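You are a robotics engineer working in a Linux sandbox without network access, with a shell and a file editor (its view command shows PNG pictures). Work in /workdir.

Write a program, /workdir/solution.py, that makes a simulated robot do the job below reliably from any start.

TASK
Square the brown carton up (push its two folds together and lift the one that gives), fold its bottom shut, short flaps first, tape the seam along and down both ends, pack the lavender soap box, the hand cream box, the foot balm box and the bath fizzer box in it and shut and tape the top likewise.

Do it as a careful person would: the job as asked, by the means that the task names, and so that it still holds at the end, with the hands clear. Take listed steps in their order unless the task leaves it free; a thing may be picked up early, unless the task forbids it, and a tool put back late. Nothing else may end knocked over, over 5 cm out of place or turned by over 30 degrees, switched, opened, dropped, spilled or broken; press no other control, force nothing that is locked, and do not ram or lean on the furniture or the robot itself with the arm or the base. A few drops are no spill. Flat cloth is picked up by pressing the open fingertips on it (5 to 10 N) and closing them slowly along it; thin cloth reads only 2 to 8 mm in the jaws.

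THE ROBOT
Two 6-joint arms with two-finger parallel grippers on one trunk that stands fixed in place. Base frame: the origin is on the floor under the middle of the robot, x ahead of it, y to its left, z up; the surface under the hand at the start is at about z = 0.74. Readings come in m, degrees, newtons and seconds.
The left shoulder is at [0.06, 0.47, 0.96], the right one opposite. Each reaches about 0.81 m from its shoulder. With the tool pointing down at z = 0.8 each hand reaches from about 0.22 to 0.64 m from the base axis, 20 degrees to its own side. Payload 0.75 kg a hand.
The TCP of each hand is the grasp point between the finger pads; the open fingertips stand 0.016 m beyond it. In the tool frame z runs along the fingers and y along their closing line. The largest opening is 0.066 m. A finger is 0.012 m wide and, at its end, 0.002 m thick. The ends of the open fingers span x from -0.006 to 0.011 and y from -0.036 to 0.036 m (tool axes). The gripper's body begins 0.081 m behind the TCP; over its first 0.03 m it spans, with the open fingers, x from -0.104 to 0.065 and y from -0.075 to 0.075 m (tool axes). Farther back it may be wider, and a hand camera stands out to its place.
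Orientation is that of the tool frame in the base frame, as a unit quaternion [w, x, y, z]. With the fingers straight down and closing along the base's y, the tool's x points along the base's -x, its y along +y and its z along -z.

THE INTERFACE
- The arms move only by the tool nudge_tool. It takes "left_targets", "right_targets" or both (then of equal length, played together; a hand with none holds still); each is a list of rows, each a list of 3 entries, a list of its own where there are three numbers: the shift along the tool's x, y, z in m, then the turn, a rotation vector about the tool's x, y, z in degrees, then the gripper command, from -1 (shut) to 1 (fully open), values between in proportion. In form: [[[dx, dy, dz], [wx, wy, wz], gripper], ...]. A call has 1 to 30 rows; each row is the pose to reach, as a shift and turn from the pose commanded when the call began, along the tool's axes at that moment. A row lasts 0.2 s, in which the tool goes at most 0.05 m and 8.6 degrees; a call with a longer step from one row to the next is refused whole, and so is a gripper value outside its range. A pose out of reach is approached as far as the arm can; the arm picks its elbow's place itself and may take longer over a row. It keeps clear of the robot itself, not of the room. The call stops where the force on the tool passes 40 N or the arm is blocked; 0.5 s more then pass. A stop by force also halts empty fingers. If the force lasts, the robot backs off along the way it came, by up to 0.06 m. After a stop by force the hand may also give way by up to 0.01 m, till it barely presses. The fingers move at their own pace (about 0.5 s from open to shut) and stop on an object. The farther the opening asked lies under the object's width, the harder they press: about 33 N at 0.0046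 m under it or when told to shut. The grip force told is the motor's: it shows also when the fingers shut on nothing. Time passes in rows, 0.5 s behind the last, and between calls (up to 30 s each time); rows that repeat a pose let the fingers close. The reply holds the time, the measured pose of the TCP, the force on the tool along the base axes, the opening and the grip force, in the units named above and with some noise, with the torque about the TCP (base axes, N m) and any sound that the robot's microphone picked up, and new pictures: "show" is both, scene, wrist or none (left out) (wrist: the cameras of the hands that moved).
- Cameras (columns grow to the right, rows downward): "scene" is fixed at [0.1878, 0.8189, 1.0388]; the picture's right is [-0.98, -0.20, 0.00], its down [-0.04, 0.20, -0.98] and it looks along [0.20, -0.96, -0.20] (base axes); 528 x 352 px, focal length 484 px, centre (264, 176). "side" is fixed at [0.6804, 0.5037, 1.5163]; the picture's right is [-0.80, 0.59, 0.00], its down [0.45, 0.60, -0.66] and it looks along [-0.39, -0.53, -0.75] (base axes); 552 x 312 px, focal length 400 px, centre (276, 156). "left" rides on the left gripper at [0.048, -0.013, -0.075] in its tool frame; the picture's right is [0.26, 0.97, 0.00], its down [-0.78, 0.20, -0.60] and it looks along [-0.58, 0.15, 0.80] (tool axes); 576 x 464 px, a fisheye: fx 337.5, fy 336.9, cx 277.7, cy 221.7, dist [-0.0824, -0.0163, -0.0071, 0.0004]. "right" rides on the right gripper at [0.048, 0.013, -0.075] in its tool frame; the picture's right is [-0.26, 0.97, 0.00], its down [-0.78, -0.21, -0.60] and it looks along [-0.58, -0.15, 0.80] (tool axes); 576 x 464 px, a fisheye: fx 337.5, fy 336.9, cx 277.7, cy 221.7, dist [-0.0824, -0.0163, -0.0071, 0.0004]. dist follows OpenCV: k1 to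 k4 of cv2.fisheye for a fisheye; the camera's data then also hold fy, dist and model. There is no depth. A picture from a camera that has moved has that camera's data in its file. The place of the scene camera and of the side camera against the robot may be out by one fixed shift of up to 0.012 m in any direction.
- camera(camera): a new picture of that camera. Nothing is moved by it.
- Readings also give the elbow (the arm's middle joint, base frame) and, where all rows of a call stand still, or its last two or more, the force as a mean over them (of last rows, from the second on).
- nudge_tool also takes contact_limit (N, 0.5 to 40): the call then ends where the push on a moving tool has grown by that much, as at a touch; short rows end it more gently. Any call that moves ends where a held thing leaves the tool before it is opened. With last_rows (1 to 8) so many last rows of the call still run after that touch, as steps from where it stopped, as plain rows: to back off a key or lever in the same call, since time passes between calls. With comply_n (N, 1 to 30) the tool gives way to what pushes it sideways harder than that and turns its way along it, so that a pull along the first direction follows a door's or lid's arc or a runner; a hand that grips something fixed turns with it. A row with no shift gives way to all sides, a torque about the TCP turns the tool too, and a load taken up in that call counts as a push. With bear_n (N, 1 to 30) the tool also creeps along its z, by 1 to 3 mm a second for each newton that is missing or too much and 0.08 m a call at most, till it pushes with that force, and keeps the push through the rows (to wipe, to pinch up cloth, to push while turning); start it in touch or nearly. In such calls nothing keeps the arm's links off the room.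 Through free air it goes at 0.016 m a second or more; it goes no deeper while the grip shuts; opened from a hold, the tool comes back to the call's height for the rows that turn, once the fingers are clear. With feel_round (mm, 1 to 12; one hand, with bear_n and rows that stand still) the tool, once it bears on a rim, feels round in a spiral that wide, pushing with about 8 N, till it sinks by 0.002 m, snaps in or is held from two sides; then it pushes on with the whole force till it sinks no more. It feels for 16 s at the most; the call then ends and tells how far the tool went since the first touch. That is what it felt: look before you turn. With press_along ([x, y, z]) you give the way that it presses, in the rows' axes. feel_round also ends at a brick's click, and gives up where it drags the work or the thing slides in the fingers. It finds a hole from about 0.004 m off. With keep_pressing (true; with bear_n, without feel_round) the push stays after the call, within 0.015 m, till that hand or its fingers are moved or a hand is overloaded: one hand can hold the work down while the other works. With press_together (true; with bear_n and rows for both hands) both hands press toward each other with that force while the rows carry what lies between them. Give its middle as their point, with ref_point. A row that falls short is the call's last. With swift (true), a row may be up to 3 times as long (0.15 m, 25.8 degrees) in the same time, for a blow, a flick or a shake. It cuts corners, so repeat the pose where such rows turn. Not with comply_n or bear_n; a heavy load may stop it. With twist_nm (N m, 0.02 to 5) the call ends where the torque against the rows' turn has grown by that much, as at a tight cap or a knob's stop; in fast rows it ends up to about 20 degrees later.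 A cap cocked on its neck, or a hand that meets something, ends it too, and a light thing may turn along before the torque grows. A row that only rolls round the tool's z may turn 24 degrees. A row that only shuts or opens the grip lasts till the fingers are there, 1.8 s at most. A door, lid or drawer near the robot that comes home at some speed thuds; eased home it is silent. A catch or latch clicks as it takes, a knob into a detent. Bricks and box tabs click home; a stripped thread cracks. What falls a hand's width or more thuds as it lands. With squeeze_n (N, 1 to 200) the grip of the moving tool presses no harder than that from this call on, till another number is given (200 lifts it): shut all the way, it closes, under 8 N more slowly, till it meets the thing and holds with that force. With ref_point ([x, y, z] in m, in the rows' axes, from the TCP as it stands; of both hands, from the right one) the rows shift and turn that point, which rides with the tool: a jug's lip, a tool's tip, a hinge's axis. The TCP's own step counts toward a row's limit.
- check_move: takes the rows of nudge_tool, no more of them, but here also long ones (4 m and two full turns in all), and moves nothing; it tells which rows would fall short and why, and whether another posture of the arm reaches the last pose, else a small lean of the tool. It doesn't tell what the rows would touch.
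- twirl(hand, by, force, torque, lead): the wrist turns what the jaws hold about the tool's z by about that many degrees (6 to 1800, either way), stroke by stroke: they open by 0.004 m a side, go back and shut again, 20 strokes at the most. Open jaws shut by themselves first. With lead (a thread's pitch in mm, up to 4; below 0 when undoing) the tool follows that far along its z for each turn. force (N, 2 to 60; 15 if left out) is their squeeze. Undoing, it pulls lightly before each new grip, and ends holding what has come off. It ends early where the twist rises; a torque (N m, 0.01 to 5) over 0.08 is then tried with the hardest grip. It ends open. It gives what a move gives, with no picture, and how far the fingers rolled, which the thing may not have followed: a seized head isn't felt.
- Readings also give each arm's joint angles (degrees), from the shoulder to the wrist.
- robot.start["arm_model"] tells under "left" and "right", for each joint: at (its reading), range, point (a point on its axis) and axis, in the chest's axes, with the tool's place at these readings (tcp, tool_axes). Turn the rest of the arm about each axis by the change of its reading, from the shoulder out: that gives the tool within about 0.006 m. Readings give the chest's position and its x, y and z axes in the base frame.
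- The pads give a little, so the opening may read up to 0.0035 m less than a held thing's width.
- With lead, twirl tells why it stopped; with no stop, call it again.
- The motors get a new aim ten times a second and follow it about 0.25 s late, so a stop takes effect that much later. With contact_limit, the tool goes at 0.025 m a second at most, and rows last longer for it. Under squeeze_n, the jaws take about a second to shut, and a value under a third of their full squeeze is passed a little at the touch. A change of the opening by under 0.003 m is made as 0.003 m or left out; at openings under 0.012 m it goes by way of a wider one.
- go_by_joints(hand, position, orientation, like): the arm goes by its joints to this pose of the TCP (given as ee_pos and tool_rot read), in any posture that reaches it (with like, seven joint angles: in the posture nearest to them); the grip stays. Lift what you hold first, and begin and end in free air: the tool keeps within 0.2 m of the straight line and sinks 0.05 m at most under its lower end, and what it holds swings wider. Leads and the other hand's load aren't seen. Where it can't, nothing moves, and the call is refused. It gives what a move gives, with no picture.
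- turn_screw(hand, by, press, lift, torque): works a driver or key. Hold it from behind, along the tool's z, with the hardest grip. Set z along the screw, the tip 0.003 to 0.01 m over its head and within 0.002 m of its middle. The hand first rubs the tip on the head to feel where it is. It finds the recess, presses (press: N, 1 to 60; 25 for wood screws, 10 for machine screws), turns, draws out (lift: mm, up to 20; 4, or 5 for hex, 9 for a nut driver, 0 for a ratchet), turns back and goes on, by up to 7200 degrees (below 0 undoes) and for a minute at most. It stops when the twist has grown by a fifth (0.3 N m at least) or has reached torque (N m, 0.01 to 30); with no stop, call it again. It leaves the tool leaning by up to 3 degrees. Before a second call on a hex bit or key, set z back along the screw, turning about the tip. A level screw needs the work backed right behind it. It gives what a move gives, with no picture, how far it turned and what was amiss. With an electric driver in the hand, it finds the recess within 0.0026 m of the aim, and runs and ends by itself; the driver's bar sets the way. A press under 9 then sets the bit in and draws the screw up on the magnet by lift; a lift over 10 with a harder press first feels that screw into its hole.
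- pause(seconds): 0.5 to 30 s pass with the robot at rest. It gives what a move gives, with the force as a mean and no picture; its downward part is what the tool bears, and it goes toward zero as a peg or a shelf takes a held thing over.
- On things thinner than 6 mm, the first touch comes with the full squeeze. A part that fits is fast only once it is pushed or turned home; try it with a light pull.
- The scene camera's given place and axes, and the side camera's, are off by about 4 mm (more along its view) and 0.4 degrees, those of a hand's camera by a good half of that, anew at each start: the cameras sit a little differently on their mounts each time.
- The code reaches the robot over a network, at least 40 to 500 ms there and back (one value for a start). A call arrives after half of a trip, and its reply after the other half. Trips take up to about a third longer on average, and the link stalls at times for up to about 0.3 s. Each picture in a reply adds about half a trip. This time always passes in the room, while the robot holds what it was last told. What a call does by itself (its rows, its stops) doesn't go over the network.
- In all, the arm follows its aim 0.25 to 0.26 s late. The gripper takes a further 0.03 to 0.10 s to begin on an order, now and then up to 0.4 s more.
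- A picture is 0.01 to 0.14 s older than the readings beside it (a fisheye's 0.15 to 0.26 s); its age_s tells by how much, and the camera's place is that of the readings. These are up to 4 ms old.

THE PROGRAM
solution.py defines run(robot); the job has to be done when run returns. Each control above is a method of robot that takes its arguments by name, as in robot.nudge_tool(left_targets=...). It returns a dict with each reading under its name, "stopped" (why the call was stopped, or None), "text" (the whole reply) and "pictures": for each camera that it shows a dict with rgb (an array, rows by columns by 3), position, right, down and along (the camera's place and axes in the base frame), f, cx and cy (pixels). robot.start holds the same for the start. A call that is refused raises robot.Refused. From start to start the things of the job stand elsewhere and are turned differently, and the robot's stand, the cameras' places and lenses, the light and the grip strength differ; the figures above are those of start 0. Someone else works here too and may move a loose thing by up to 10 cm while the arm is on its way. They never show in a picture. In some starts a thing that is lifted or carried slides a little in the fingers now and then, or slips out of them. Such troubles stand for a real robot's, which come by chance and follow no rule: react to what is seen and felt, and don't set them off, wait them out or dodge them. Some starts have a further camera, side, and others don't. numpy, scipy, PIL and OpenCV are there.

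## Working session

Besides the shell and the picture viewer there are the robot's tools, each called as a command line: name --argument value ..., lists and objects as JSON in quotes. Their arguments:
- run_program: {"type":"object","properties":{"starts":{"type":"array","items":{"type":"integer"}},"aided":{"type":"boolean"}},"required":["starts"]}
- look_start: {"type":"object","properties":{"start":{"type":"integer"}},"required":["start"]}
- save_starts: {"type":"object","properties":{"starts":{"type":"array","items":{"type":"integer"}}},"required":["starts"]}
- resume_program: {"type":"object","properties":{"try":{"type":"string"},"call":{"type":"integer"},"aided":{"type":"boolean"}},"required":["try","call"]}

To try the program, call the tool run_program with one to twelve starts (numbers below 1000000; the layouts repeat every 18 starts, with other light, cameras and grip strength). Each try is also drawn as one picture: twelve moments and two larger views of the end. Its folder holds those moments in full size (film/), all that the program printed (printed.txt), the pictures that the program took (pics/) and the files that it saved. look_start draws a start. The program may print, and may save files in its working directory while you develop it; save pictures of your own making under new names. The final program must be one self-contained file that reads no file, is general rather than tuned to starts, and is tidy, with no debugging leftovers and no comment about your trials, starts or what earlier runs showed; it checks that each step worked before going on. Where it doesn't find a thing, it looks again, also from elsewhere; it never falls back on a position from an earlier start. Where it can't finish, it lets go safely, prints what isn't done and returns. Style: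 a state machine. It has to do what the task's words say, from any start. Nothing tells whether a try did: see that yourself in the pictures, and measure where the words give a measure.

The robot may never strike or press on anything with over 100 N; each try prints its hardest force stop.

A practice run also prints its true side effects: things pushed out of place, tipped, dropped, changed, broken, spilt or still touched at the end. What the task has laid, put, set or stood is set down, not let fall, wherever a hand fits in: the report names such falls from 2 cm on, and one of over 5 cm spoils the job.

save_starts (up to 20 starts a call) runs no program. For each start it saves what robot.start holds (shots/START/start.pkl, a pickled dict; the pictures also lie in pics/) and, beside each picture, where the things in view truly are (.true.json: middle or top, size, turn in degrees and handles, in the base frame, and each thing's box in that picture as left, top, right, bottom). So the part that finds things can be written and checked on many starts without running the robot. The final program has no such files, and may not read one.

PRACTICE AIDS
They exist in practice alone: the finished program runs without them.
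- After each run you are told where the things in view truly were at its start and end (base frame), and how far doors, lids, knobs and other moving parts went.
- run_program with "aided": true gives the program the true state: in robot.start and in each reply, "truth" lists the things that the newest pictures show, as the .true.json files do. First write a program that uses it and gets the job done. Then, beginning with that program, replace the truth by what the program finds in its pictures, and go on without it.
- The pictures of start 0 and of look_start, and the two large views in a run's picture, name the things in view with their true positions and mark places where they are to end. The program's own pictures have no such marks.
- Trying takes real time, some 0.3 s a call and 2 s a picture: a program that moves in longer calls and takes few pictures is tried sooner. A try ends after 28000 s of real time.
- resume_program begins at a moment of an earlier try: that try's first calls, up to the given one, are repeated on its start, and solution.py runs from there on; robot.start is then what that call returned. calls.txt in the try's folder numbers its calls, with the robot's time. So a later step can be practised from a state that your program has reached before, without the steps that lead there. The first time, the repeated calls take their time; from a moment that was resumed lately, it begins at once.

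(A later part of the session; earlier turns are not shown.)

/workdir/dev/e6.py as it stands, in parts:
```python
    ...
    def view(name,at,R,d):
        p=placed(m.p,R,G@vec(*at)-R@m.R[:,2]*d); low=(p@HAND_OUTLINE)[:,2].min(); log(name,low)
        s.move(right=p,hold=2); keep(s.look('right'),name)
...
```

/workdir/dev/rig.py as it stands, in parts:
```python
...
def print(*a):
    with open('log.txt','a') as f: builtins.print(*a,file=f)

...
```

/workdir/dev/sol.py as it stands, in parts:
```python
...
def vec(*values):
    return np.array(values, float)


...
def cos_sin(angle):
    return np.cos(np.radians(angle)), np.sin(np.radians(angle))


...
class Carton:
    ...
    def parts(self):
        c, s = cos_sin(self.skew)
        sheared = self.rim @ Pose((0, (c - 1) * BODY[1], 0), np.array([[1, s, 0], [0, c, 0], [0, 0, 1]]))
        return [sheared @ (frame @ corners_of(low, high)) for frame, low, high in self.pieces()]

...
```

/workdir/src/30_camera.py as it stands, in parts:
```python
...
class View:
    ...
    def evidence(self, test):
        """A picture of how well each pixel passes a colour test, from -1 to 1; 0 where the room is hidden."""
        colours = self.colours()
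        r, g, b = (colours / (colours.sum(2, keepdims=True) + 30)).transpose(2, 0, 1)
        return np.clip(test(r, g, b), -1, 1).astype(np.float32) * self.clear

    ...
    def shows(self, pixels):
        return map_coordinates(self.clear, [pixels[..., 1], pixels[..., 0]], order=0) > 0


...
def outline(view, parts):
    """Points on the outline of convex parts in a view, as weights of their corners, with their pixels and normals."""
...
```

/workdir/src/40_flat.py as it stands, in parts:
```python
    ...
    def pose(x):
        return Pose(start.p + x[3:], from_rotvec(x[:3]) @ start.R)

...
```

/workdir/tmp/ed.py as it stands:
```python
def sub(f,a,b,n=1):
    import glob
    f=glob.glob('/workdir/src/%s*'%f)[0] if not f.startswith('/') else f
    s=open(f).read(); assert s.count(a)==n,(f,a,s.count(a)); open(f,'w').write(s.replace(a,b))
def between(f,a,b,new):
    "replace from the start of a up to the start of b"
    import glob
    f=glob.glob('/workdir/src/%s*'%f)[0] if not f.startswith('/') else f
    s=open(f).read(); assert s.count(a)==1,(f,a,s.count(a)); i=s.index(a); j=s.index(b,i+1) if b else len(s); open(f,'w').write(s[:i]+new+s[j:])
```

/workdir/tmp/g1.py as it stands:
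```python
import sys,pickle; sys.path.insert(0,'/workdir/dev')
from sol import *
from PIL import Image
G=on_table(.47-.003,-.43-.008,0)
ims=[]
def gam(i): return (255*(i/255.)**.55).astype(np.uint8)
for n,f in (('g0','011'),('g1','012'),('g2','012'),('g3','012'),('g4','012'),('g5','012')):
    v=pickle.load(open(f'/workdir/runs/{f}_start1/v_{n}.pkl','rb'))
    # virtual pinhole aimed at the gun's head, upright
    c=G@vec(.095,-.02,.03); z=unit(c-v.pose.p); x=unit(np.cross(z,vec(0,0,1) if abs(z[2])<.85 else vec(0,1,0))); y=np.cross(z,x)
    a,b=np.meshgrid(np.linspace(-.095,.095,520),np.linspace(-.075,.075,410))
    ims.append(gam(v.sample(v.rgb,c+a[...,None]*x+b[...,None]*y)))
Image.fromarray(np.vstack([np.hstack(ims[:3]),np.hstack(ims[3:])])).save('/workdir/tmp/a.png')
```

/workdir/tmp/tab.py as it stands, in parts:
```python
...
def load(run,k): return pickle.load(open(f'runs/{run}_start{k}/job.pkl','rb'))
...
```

View /workdir/tmp/a.png

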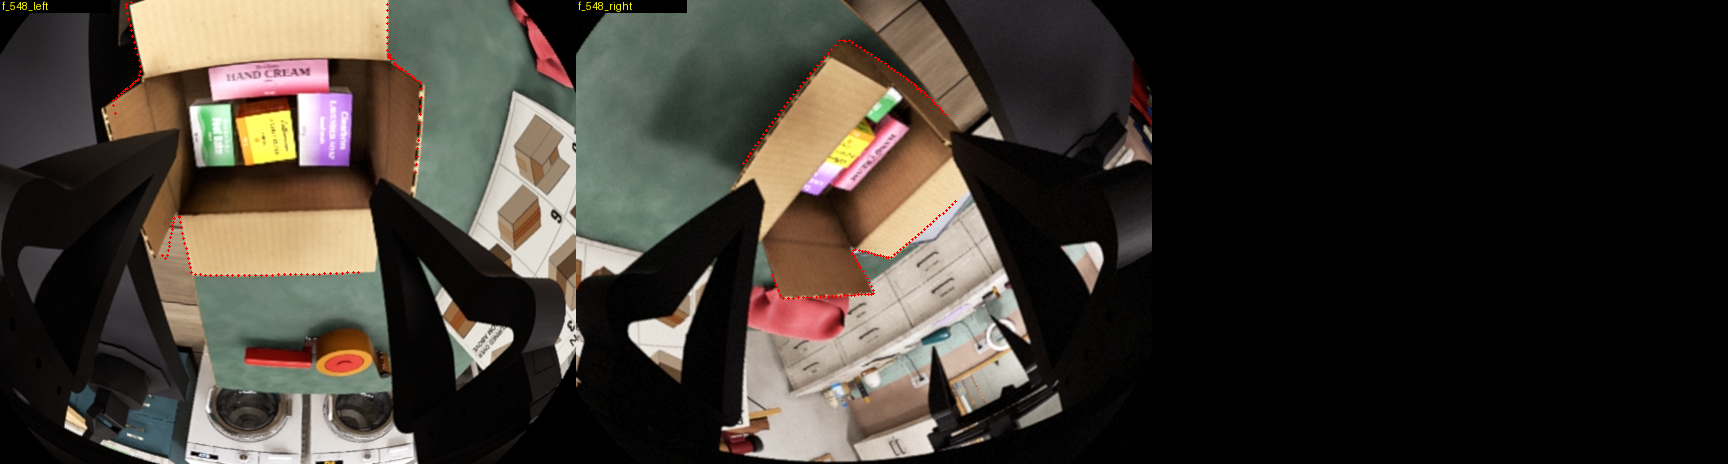

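```bash
cd /workdir/tmp; cat > e.py <<'E'
from ed import *
s=open('/workdir/src/30_camera.py').read().rstrip('\n')
s+='''


def agreement(view, test, parts):
    """The share of an outline that has the colour just inside it and none just outside; 1 if too little of it shows."""
    weights, pixels, normal = outline(view, parts)
    step = normal * 0.012 * view.focal / np.linalg.norm(weights @ np.vstack(parts) - view.pose.p, axis=1, keepdims=True)
    inner, outer = (map_coordinates(view.evidence(test), side.T[::-1], order=0) for side in (pixels - step, pixels + step))
    seen = inner * outer != 0
    return np.mean((inner > outer + 0.8)[seen]) if seen.sum() > 20 else 1.0
'''
open('/workdir/src/30_camera.py','w').write(s)
E
python3 e.py; bash build.sh; cd ..; cat > tmp/s2.py <<'E'
import sys,glob; sys.path.insert(0,'/workdir/dev')
from lab import *
for f in sorted(glob.glob('/workdir/runs/074*/fit_*.pkl')+glob.glob('/workdir/runs/05[56]*/fit_*.pkl')):
    c,views,tr=pickle.load(open(f,'rb'))
    if len(views)>1: continue
    print(f[14:],'%.2f'%agreement(views[0],is_card,c.parts()),*['|%d: '%(1e3*d)+' '.join('%.2f'%agreement(views[0],is_card,[p+d*vec(*cos_sin(a),0) for p in c.parts()]) for a in range(0,360,90)) for d in (.006,.025,.05,.09)])
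E
python3 tmp/s2.py; sed -n '/^def fit_errors/,$p' src/50_views.py; sed -n '/^def spot_flat/,$p' src/40_flat.py | tail -42
```

```text
056_start1/fit_198.pkl 0.56 |6: 0.51 0.53 0.53 0.50 |25: 0.33 0.45 0.42 0.42 |50: 0.36 0.46 0.34 0.34 |90: 0.29 0.52 0.39 0.21
056_start1/fit_248.pkl 0.61 |6: 0.59 0.58 0.51 0.75 |25: 0.14 0.31 0.35 0.12 |50: 0.03 0.33 0.47 0.07 |90: 0.00 0.00 0.00 0.12
074_start1/fit_419.pkl 0.64 |6: 0.60 0.66 0.64 0.65 |25: 0.74 0.00 0.69 0.08 |50: 0.18 1.00 0.41 0.02 |90: 0.02 1.00 0.00 0.08
074_start1/fit_548.pkl 0.38 |6: 0.41 0.39 0.39 0.32 |25: 0.06 0.20 0.38 0.15 |50: 0.02 0.28 0.35 0.25 |90: 0.00 0.04 0.18 0.43
074_start1/fit_563.pkl 0.31 |6: 0.33 0.30 0.28 0.31 |25: 0.05 0.19 0.41 0.11 |50: 0.04 0.20 0.35 0.08 |90: 1.00 0.22 0.18 0.02
074_start1/fit_579.pkl 0.33 |6: 0.31 0.31 0.30 0.32 |25: 0.06 0.19 0.42 0.16 |50: 0.04 0.20 0.34 0.04 |90: 1.00 0.24 0.26 0.03
def fit_errors(sightings):
    """Both arms' errors by hand, the places by name, and each sighting's misfit."""
    first = {s.place: true_camera(*s[:3], np.zeros(15)) @ s.camera.inv() for s in sightings}
    aims = [s.camera @ vec(0, 0, 0.27) for s in sightings]

    def unpack(x):
        errors = {hand: x[15 * i:15 * i + 15] * ERROR_SPREAD for i, hand in enumerate(HANDS)}
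        return errors, {name: on_table(*x[30 + 3 * i:33 + 3 * i] * (0.01, 0.01, 1)) for i, name in enumerate(first)}

    def misfit(x):
        (errors, places), rows = unpack(x), []
        for s, point in zip(sightings, aims):
            off = places[s.place].inv() @ true_camera(*s[:3], errors[s.hand]) @ s.camera.inv()
            rows += [(off @ point - point) / 0.0008, to_rotvec(off.R) / 0.2]
        for hand, q in USUAL_POSTURE.items():
            rows.append((forward(hand, q + errors[hand][:6]).p + errors[hand][6:9] - forward(hand, q).p) / 0.005)
        return np.concatenate(rows + [x[:30]])

    x = np.r_[np.zeros(30), np.ravel([(*100 * place.p[:2], place.yaw) for place in first.values()])]
    for loss in ("linear", "soft_l1"):
        x = least_squares(misfit, x, loss=loss, f_scale=2.0, max_nfev=8).x
    return *unpack(x), np.linalg.norm(misfit(x)[:6 * len(sightings)].reshape(-1, 6), axis=1)


def explain(sightings):
    """Fit the errors; where they don't fit, allow for a thing having been moved between two sightings.

    Returns the sightings, with a new name for such a thing's earlier place, and the fit."""
    best = sightings, fit_errors(sightings)
    if best[1][2].max() > 12:
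        seen = [best[1][1][s.place].inv() @ true_camera(*s[:3], best[1][0][s.hand]) @ s.camera.inv() for s in sightings]
        jumps = [(a.place == b.place) * np.dot(p.gap(q), (1, 0.002))
                 for a, b, p, q in zip(sightings, sightings[1:], seen, seen[1:])]
        for cut in np.argsort(jumps)[::-1][:3]:
            name = sightings[cut].place
            other = [s._replace(place=f"{name} before {cut}") if i <= cut and s.place == name else s
                     for i, s in enumerate(sightings)]
            fit = fit_errors(other)
            if np.minimum(fit[2], 20).sum() < 0.75 * np.minimum(best[1][2], 20).sum():
                best = other, fit
    return best
    fits = np.zeros(len(points), bool)
    fits[used] = np.abs(misfit(x)[:-6]) < 1.2
    return pose(x), fits


def sight_flat(view, near):
    """The camera's pose in the flat carton's frame, or None where the picture doesn't show enough of it."""
    _, outward, slot = flat_edges()
    guess = spot_flat(view, near @ FLAT_MIDDLE, 0.31)[0]
    seen = [camera_over_flat(view, place) for place in (guess, guess @ Pose((2 * FLAT_MIDDLE[0], 0, 0), rot_z(180)))]
    pose, fits = max(seen, key=lambda s: s[1].sum() + 3 * s[1][slot].sum())
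    sides = [(fits & ~slot & (outward @ n > 0.5)).sum() for n in ((1, 0, 0), (-1, 0, 0), (0, 1, 0), (0, -1, 0))]
    return pose if fits.sum() > 85 and fits[slot].sum() > 8 and sorted(sides)[1] > 6 else None


# ---------------------------------------------------------------- the tray
# Its frame lies on the table under its middle, x along its length.

TRAY_FLOOR = 0.004
TRAY_BLOCK = ((-0.145, -0.095, 0), (0.145, 0.095, 0.012))
TRAY_SHAPE = np.array([(sx * (x + 0.012 * c), sy * (y + 0.012 * s), z)
                       for x, y, z in ((0.133, 0.083, 0.0105), (0.126, 0.076, 0))
                       for c, s in map(cos_sin, (0, 45, 90)) for sx in (-1, 1) for sy in (-1, 1)])


def spot_tray(view, near=(0.42, 0.2), reach=0.4):
    """The tray's rough place and how well it shows."""
    grid = plan_grid(on_table(*near[:2], 0), reach, 0.005, 0.008)
    return match_plan(view.sample(view.evidence(is_grey), grid), grid, [TRAY_SHAPE], range(0, 180, 3))


def sight_tray(view, near):
    """The camera's pose in the tray's frame, or None where the picture doesn't show enough of it."""
    guess = spot_tray(view, near.p, 0.28)[0]
    guess = guess @ Pose(R=rot_z(180 * (abs(wrap(guess.yaw - near.yaw)) > 90)))

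    def place(x):
        return guess @ Pose(x[:3], from_rotvec(x[3:]))

    x, share, count = fit_outline([view], is_not_mat, lambda x: [place(x) @ TRAY_SHAPE],
                                  vec(0.03, 0.03, 0.03, 6, 6, 6), crisp=False)
    return place(x).inv() @ view.pose if share > 0.62 and share * count > 85 else None
```

```bash
cd /workdir && wc -l src/*.py && cat tmp/build.sh tmp/use.sh tmp/out.sh && cat dev/g1.py dev/cfg.py
```

```text
   182 src/10_geometry.py
   230 src/20_motion.py
   154 src/25_space.py
   219 src/30_camera.py
    99 src/40_flat.py
    42 src/45_table.py
    93 src/50_views.py
    87 src/60_carton.py
   176 src/61_touches.py
   106 src/62_boxes.py
   132 src/65_gun.py
   274 src/70_bench.py
   434 src/80_job.py
  2228 total
#!/bin/bash
cd /workdir; cat src/*.py > dev/sol.py
#!/bin/bash
printf "import sys\nsys.dont_write_bytecode=True\nsys.path.insert(0,'/workdir/dev')\nfrom $1 import run\n" > /workdir/solution.py
#!/bin/bash
# out.sh cols scale [glob]: newest run's log and montage
d=$(ls -d /workdir/runs/* | sort | tail -1); cut -c1-${W:-190} $d/log.txt; python3 /workdir/tmp/mont.py /workdir/tmp/a.png $1 $2 $d/${3:-v_*.png}
"""run the real states with logging; settings in dev/cfg.py"""
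from lab import *
import cfg, traceback
J=None
def wrap_method(cls,name,after):
    f=getattr(cls,name)
    def g(*a,**k):
        r=f(*a,**k); after(r,*a,**k); return r
    setattr(cls,name,g)
def draw(view,parts,name):
    im=np.ascontiguousarray(view.rgb).copy()
    for p in outline(view,parts)[1]: cv2.circle(im,(int(p[0]),int(p[1])),1,(255,0,0),-1)
    Image.fromarray(im).save(name)
def fitted(r,c,views,*a,**k):
    n=J.robot.n
    log('   fit#%d'%n,r[0].rim.p,'yaw %.1f skew %.1f'%(r[0].rim.yaw,r[0].skew),np.round(r[0].angles),'share %.2f n %d'%r[1:],'moved',np.round(1e3*(r[0].rim.p-c.rim.p)[:2]))
    if not os.path.exists('fit_%03d.pkl'%n): pickle.dump((c,views,J.robot.truth),open('fit_%03d.pkl'%n,'wb'))
    for v in views: draw(v,r[0].parts(),'f_%03d_%s.png'%(n,v.hand))
def things(job,tag):
    tap=job.robot; cams=[c for c in ('side','scene') if c in CAMS]
    pic(job,'scene',tag); t=tap.truth; fr=tap.fresh
    if job.carton is None and job.flat is not None:
        F=true_flat(job); log('   flat true',F.p,'%.1f'%F.yaw,'est-true',np.round((job.flat.p-F.p)*1e3),'%.1f'%(job.flat.yaw-F.yaw))
    elif job.carton is not None:
        try: truth_box(job,off=(0,0,0),cams=cams)
        except Exception as e: log('   no truth box',e)
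        c=job.carton; log('   est centre',c.rim@vec(0,0,-.0505),'yaw %.1f skew %.1f'%(c.rim.yaw,c.skew),np.round(c.angles))
    if tag in ('take_stock','clear_tray','return_tray','pack'):
        g=t['grey gift tray']; log('   tray true',g['centre'],g['yaw'],'est-true',np.round((job.tray.p-g['centre'])*1e3))
        for n,p in job.boxes.items(): log('   ',n,t[n]['centre'],t[n]['yaw'],np.round((p.p-t[n]['centre'])[:2]*1e3),'%.0f'%(wrap(4*(p.yaw-t[n]['yaw']))/4))
def run(robot):
    global J,CAMS
    J,label=begin(robot); J.robot.verbose=cfg.VERBOSE
    CAMS=getattr(J,'cams',None) or list(robot.start['pictures']); J.cams=CAMS
    wrap_method(Carton,'search',fitted); wrap_method(Workbench,'check_carton',lambda *a:log('   checked'))
    if hasattr(cfg,'hook'): cfg.hook(J,globals())
    state=getattr(cfg,'FROM',None) or label or 'survey'; first=True
    try:
        while state and (first or state not in cfg.UNTIL):
            if not first: snap(J,state)
            first=False; t0=time.process_time(); was=state
            state=J.step(state); log('   cpu %.1f'%(time.process_time()-t0))
            if was not in ('survey','fetch_gun','tape'): things(J,was)
        if state: snap(J,state)
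    except (Trouble,robot.Refused) as e:
        log('TROUBLE',e,[l.strip() for l in traceback.format_exc().split('\n') if 'sol.py' in l and ' in ' in l][-4:]); st(J); things(J,'trouble')
    except Exception: log(traceback.format_exc())
from lab import *
VERBOSE=True
UNTIL=[]
def true_rim(J):
    t=J.robot.truth; W=[np.array(t['brown carton'+w]['centre']) for w in ('',' back wall',' left wall',' right wall')]
    yaw=bearing(W[3]-W[2]); yaw+=180*(abs(wrap(yaw-J.carton.rim.yaw))>90)
    return Pose(np.mean(W,0)+(0,0,.0505),rot_z(yaw))
def gun_truth(J):
    t=J.robot.truth.get('tape gun')
    if 'tape gun' not in J.robot.fresh: return ''
    g=J.right.pose@(J.stroke.hold if getattr(J,"stroke",None) else GUN_HOLD).inv(); d=unit(np.array(t['centre'])-t['handles'][0]); m=g.R@unit(vec(.093,.018,0))
    w=np.cross(m,d); R=Rotation.from_rotvec(w).as_matrix()@g.R; U=true_rim(J)
    roller=U.inv()@(t['centre']+R@(ROLLER-(0,0,.029)))
    return 'TRUE %s rot %s'%(np.round(1e3*roller),np.round(np.degrees(g.R.T@w)[1:],1))
def tape_pics(J):
    U=J.carton.rim
    for k,(hand,pts) in enumerate((('right',block_points((-.105,-.03,-.05),(-.06,.03,0))),('right',block_points((.06,-.03,-.05),(.105,.03,0))))):
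        arm=J.arms[hand]; J.grip(hand,OPEN,2); P=viewing_postures(J.space(hand),U@pts,(.16,.3),150,.9)
        sg=-1 if k==0 else 1
        q=max(P,key=lambda q:sg*unit(U.inv()@(arm.place(q)@arm.lens.mount.p)-(sg*.1,0,0))[0]); J.travel(hand,q); v=J.look(hand)
        grid=np.stack(np.meshgrid(np.arange(-.08,.08,.0005),np.arange(-.07,.21,.0005)),-1); y,s=grid[...,0],grid[...,1]
        G=np.stack([sg*np.where(s<0,.1035,.1035-s),y,np.where(s<0,s+.0035,.0035)],-1)
        im=v.sample(v.rgb,U@G).transpose(1,0,2).copy(); im[:8,::20]=(0,0,255); im[:16,140]=(255,0,0)
        Image.fromarray(np.clip(255*(im/255.)**.75,0,255).astype(np.uint8)).save('t_%03d_%s.png'%(J.robot.n,'far' if k==0 else 'near'))
def hook(J,G):
    def after(r,t,*a,**k):
        pic(J,'scene')
        log('#%d'%J.robot.n,np.round(t.station*(1e3,1e3,1,1,1)),'err',np.round(1e3*t.error()),'ex',np.round(t.extra),'w %.1f'%(1e3*t.arm.width),'F',np.round(t.rim.R.T@t.arm.force),gun_truth(J))
    G['wrap_method'](Stroke,'correct',after)
    G['wrap_method'](Job,'return_gun',lambda *a:(J.park('left'),tape_pics(J)))
```

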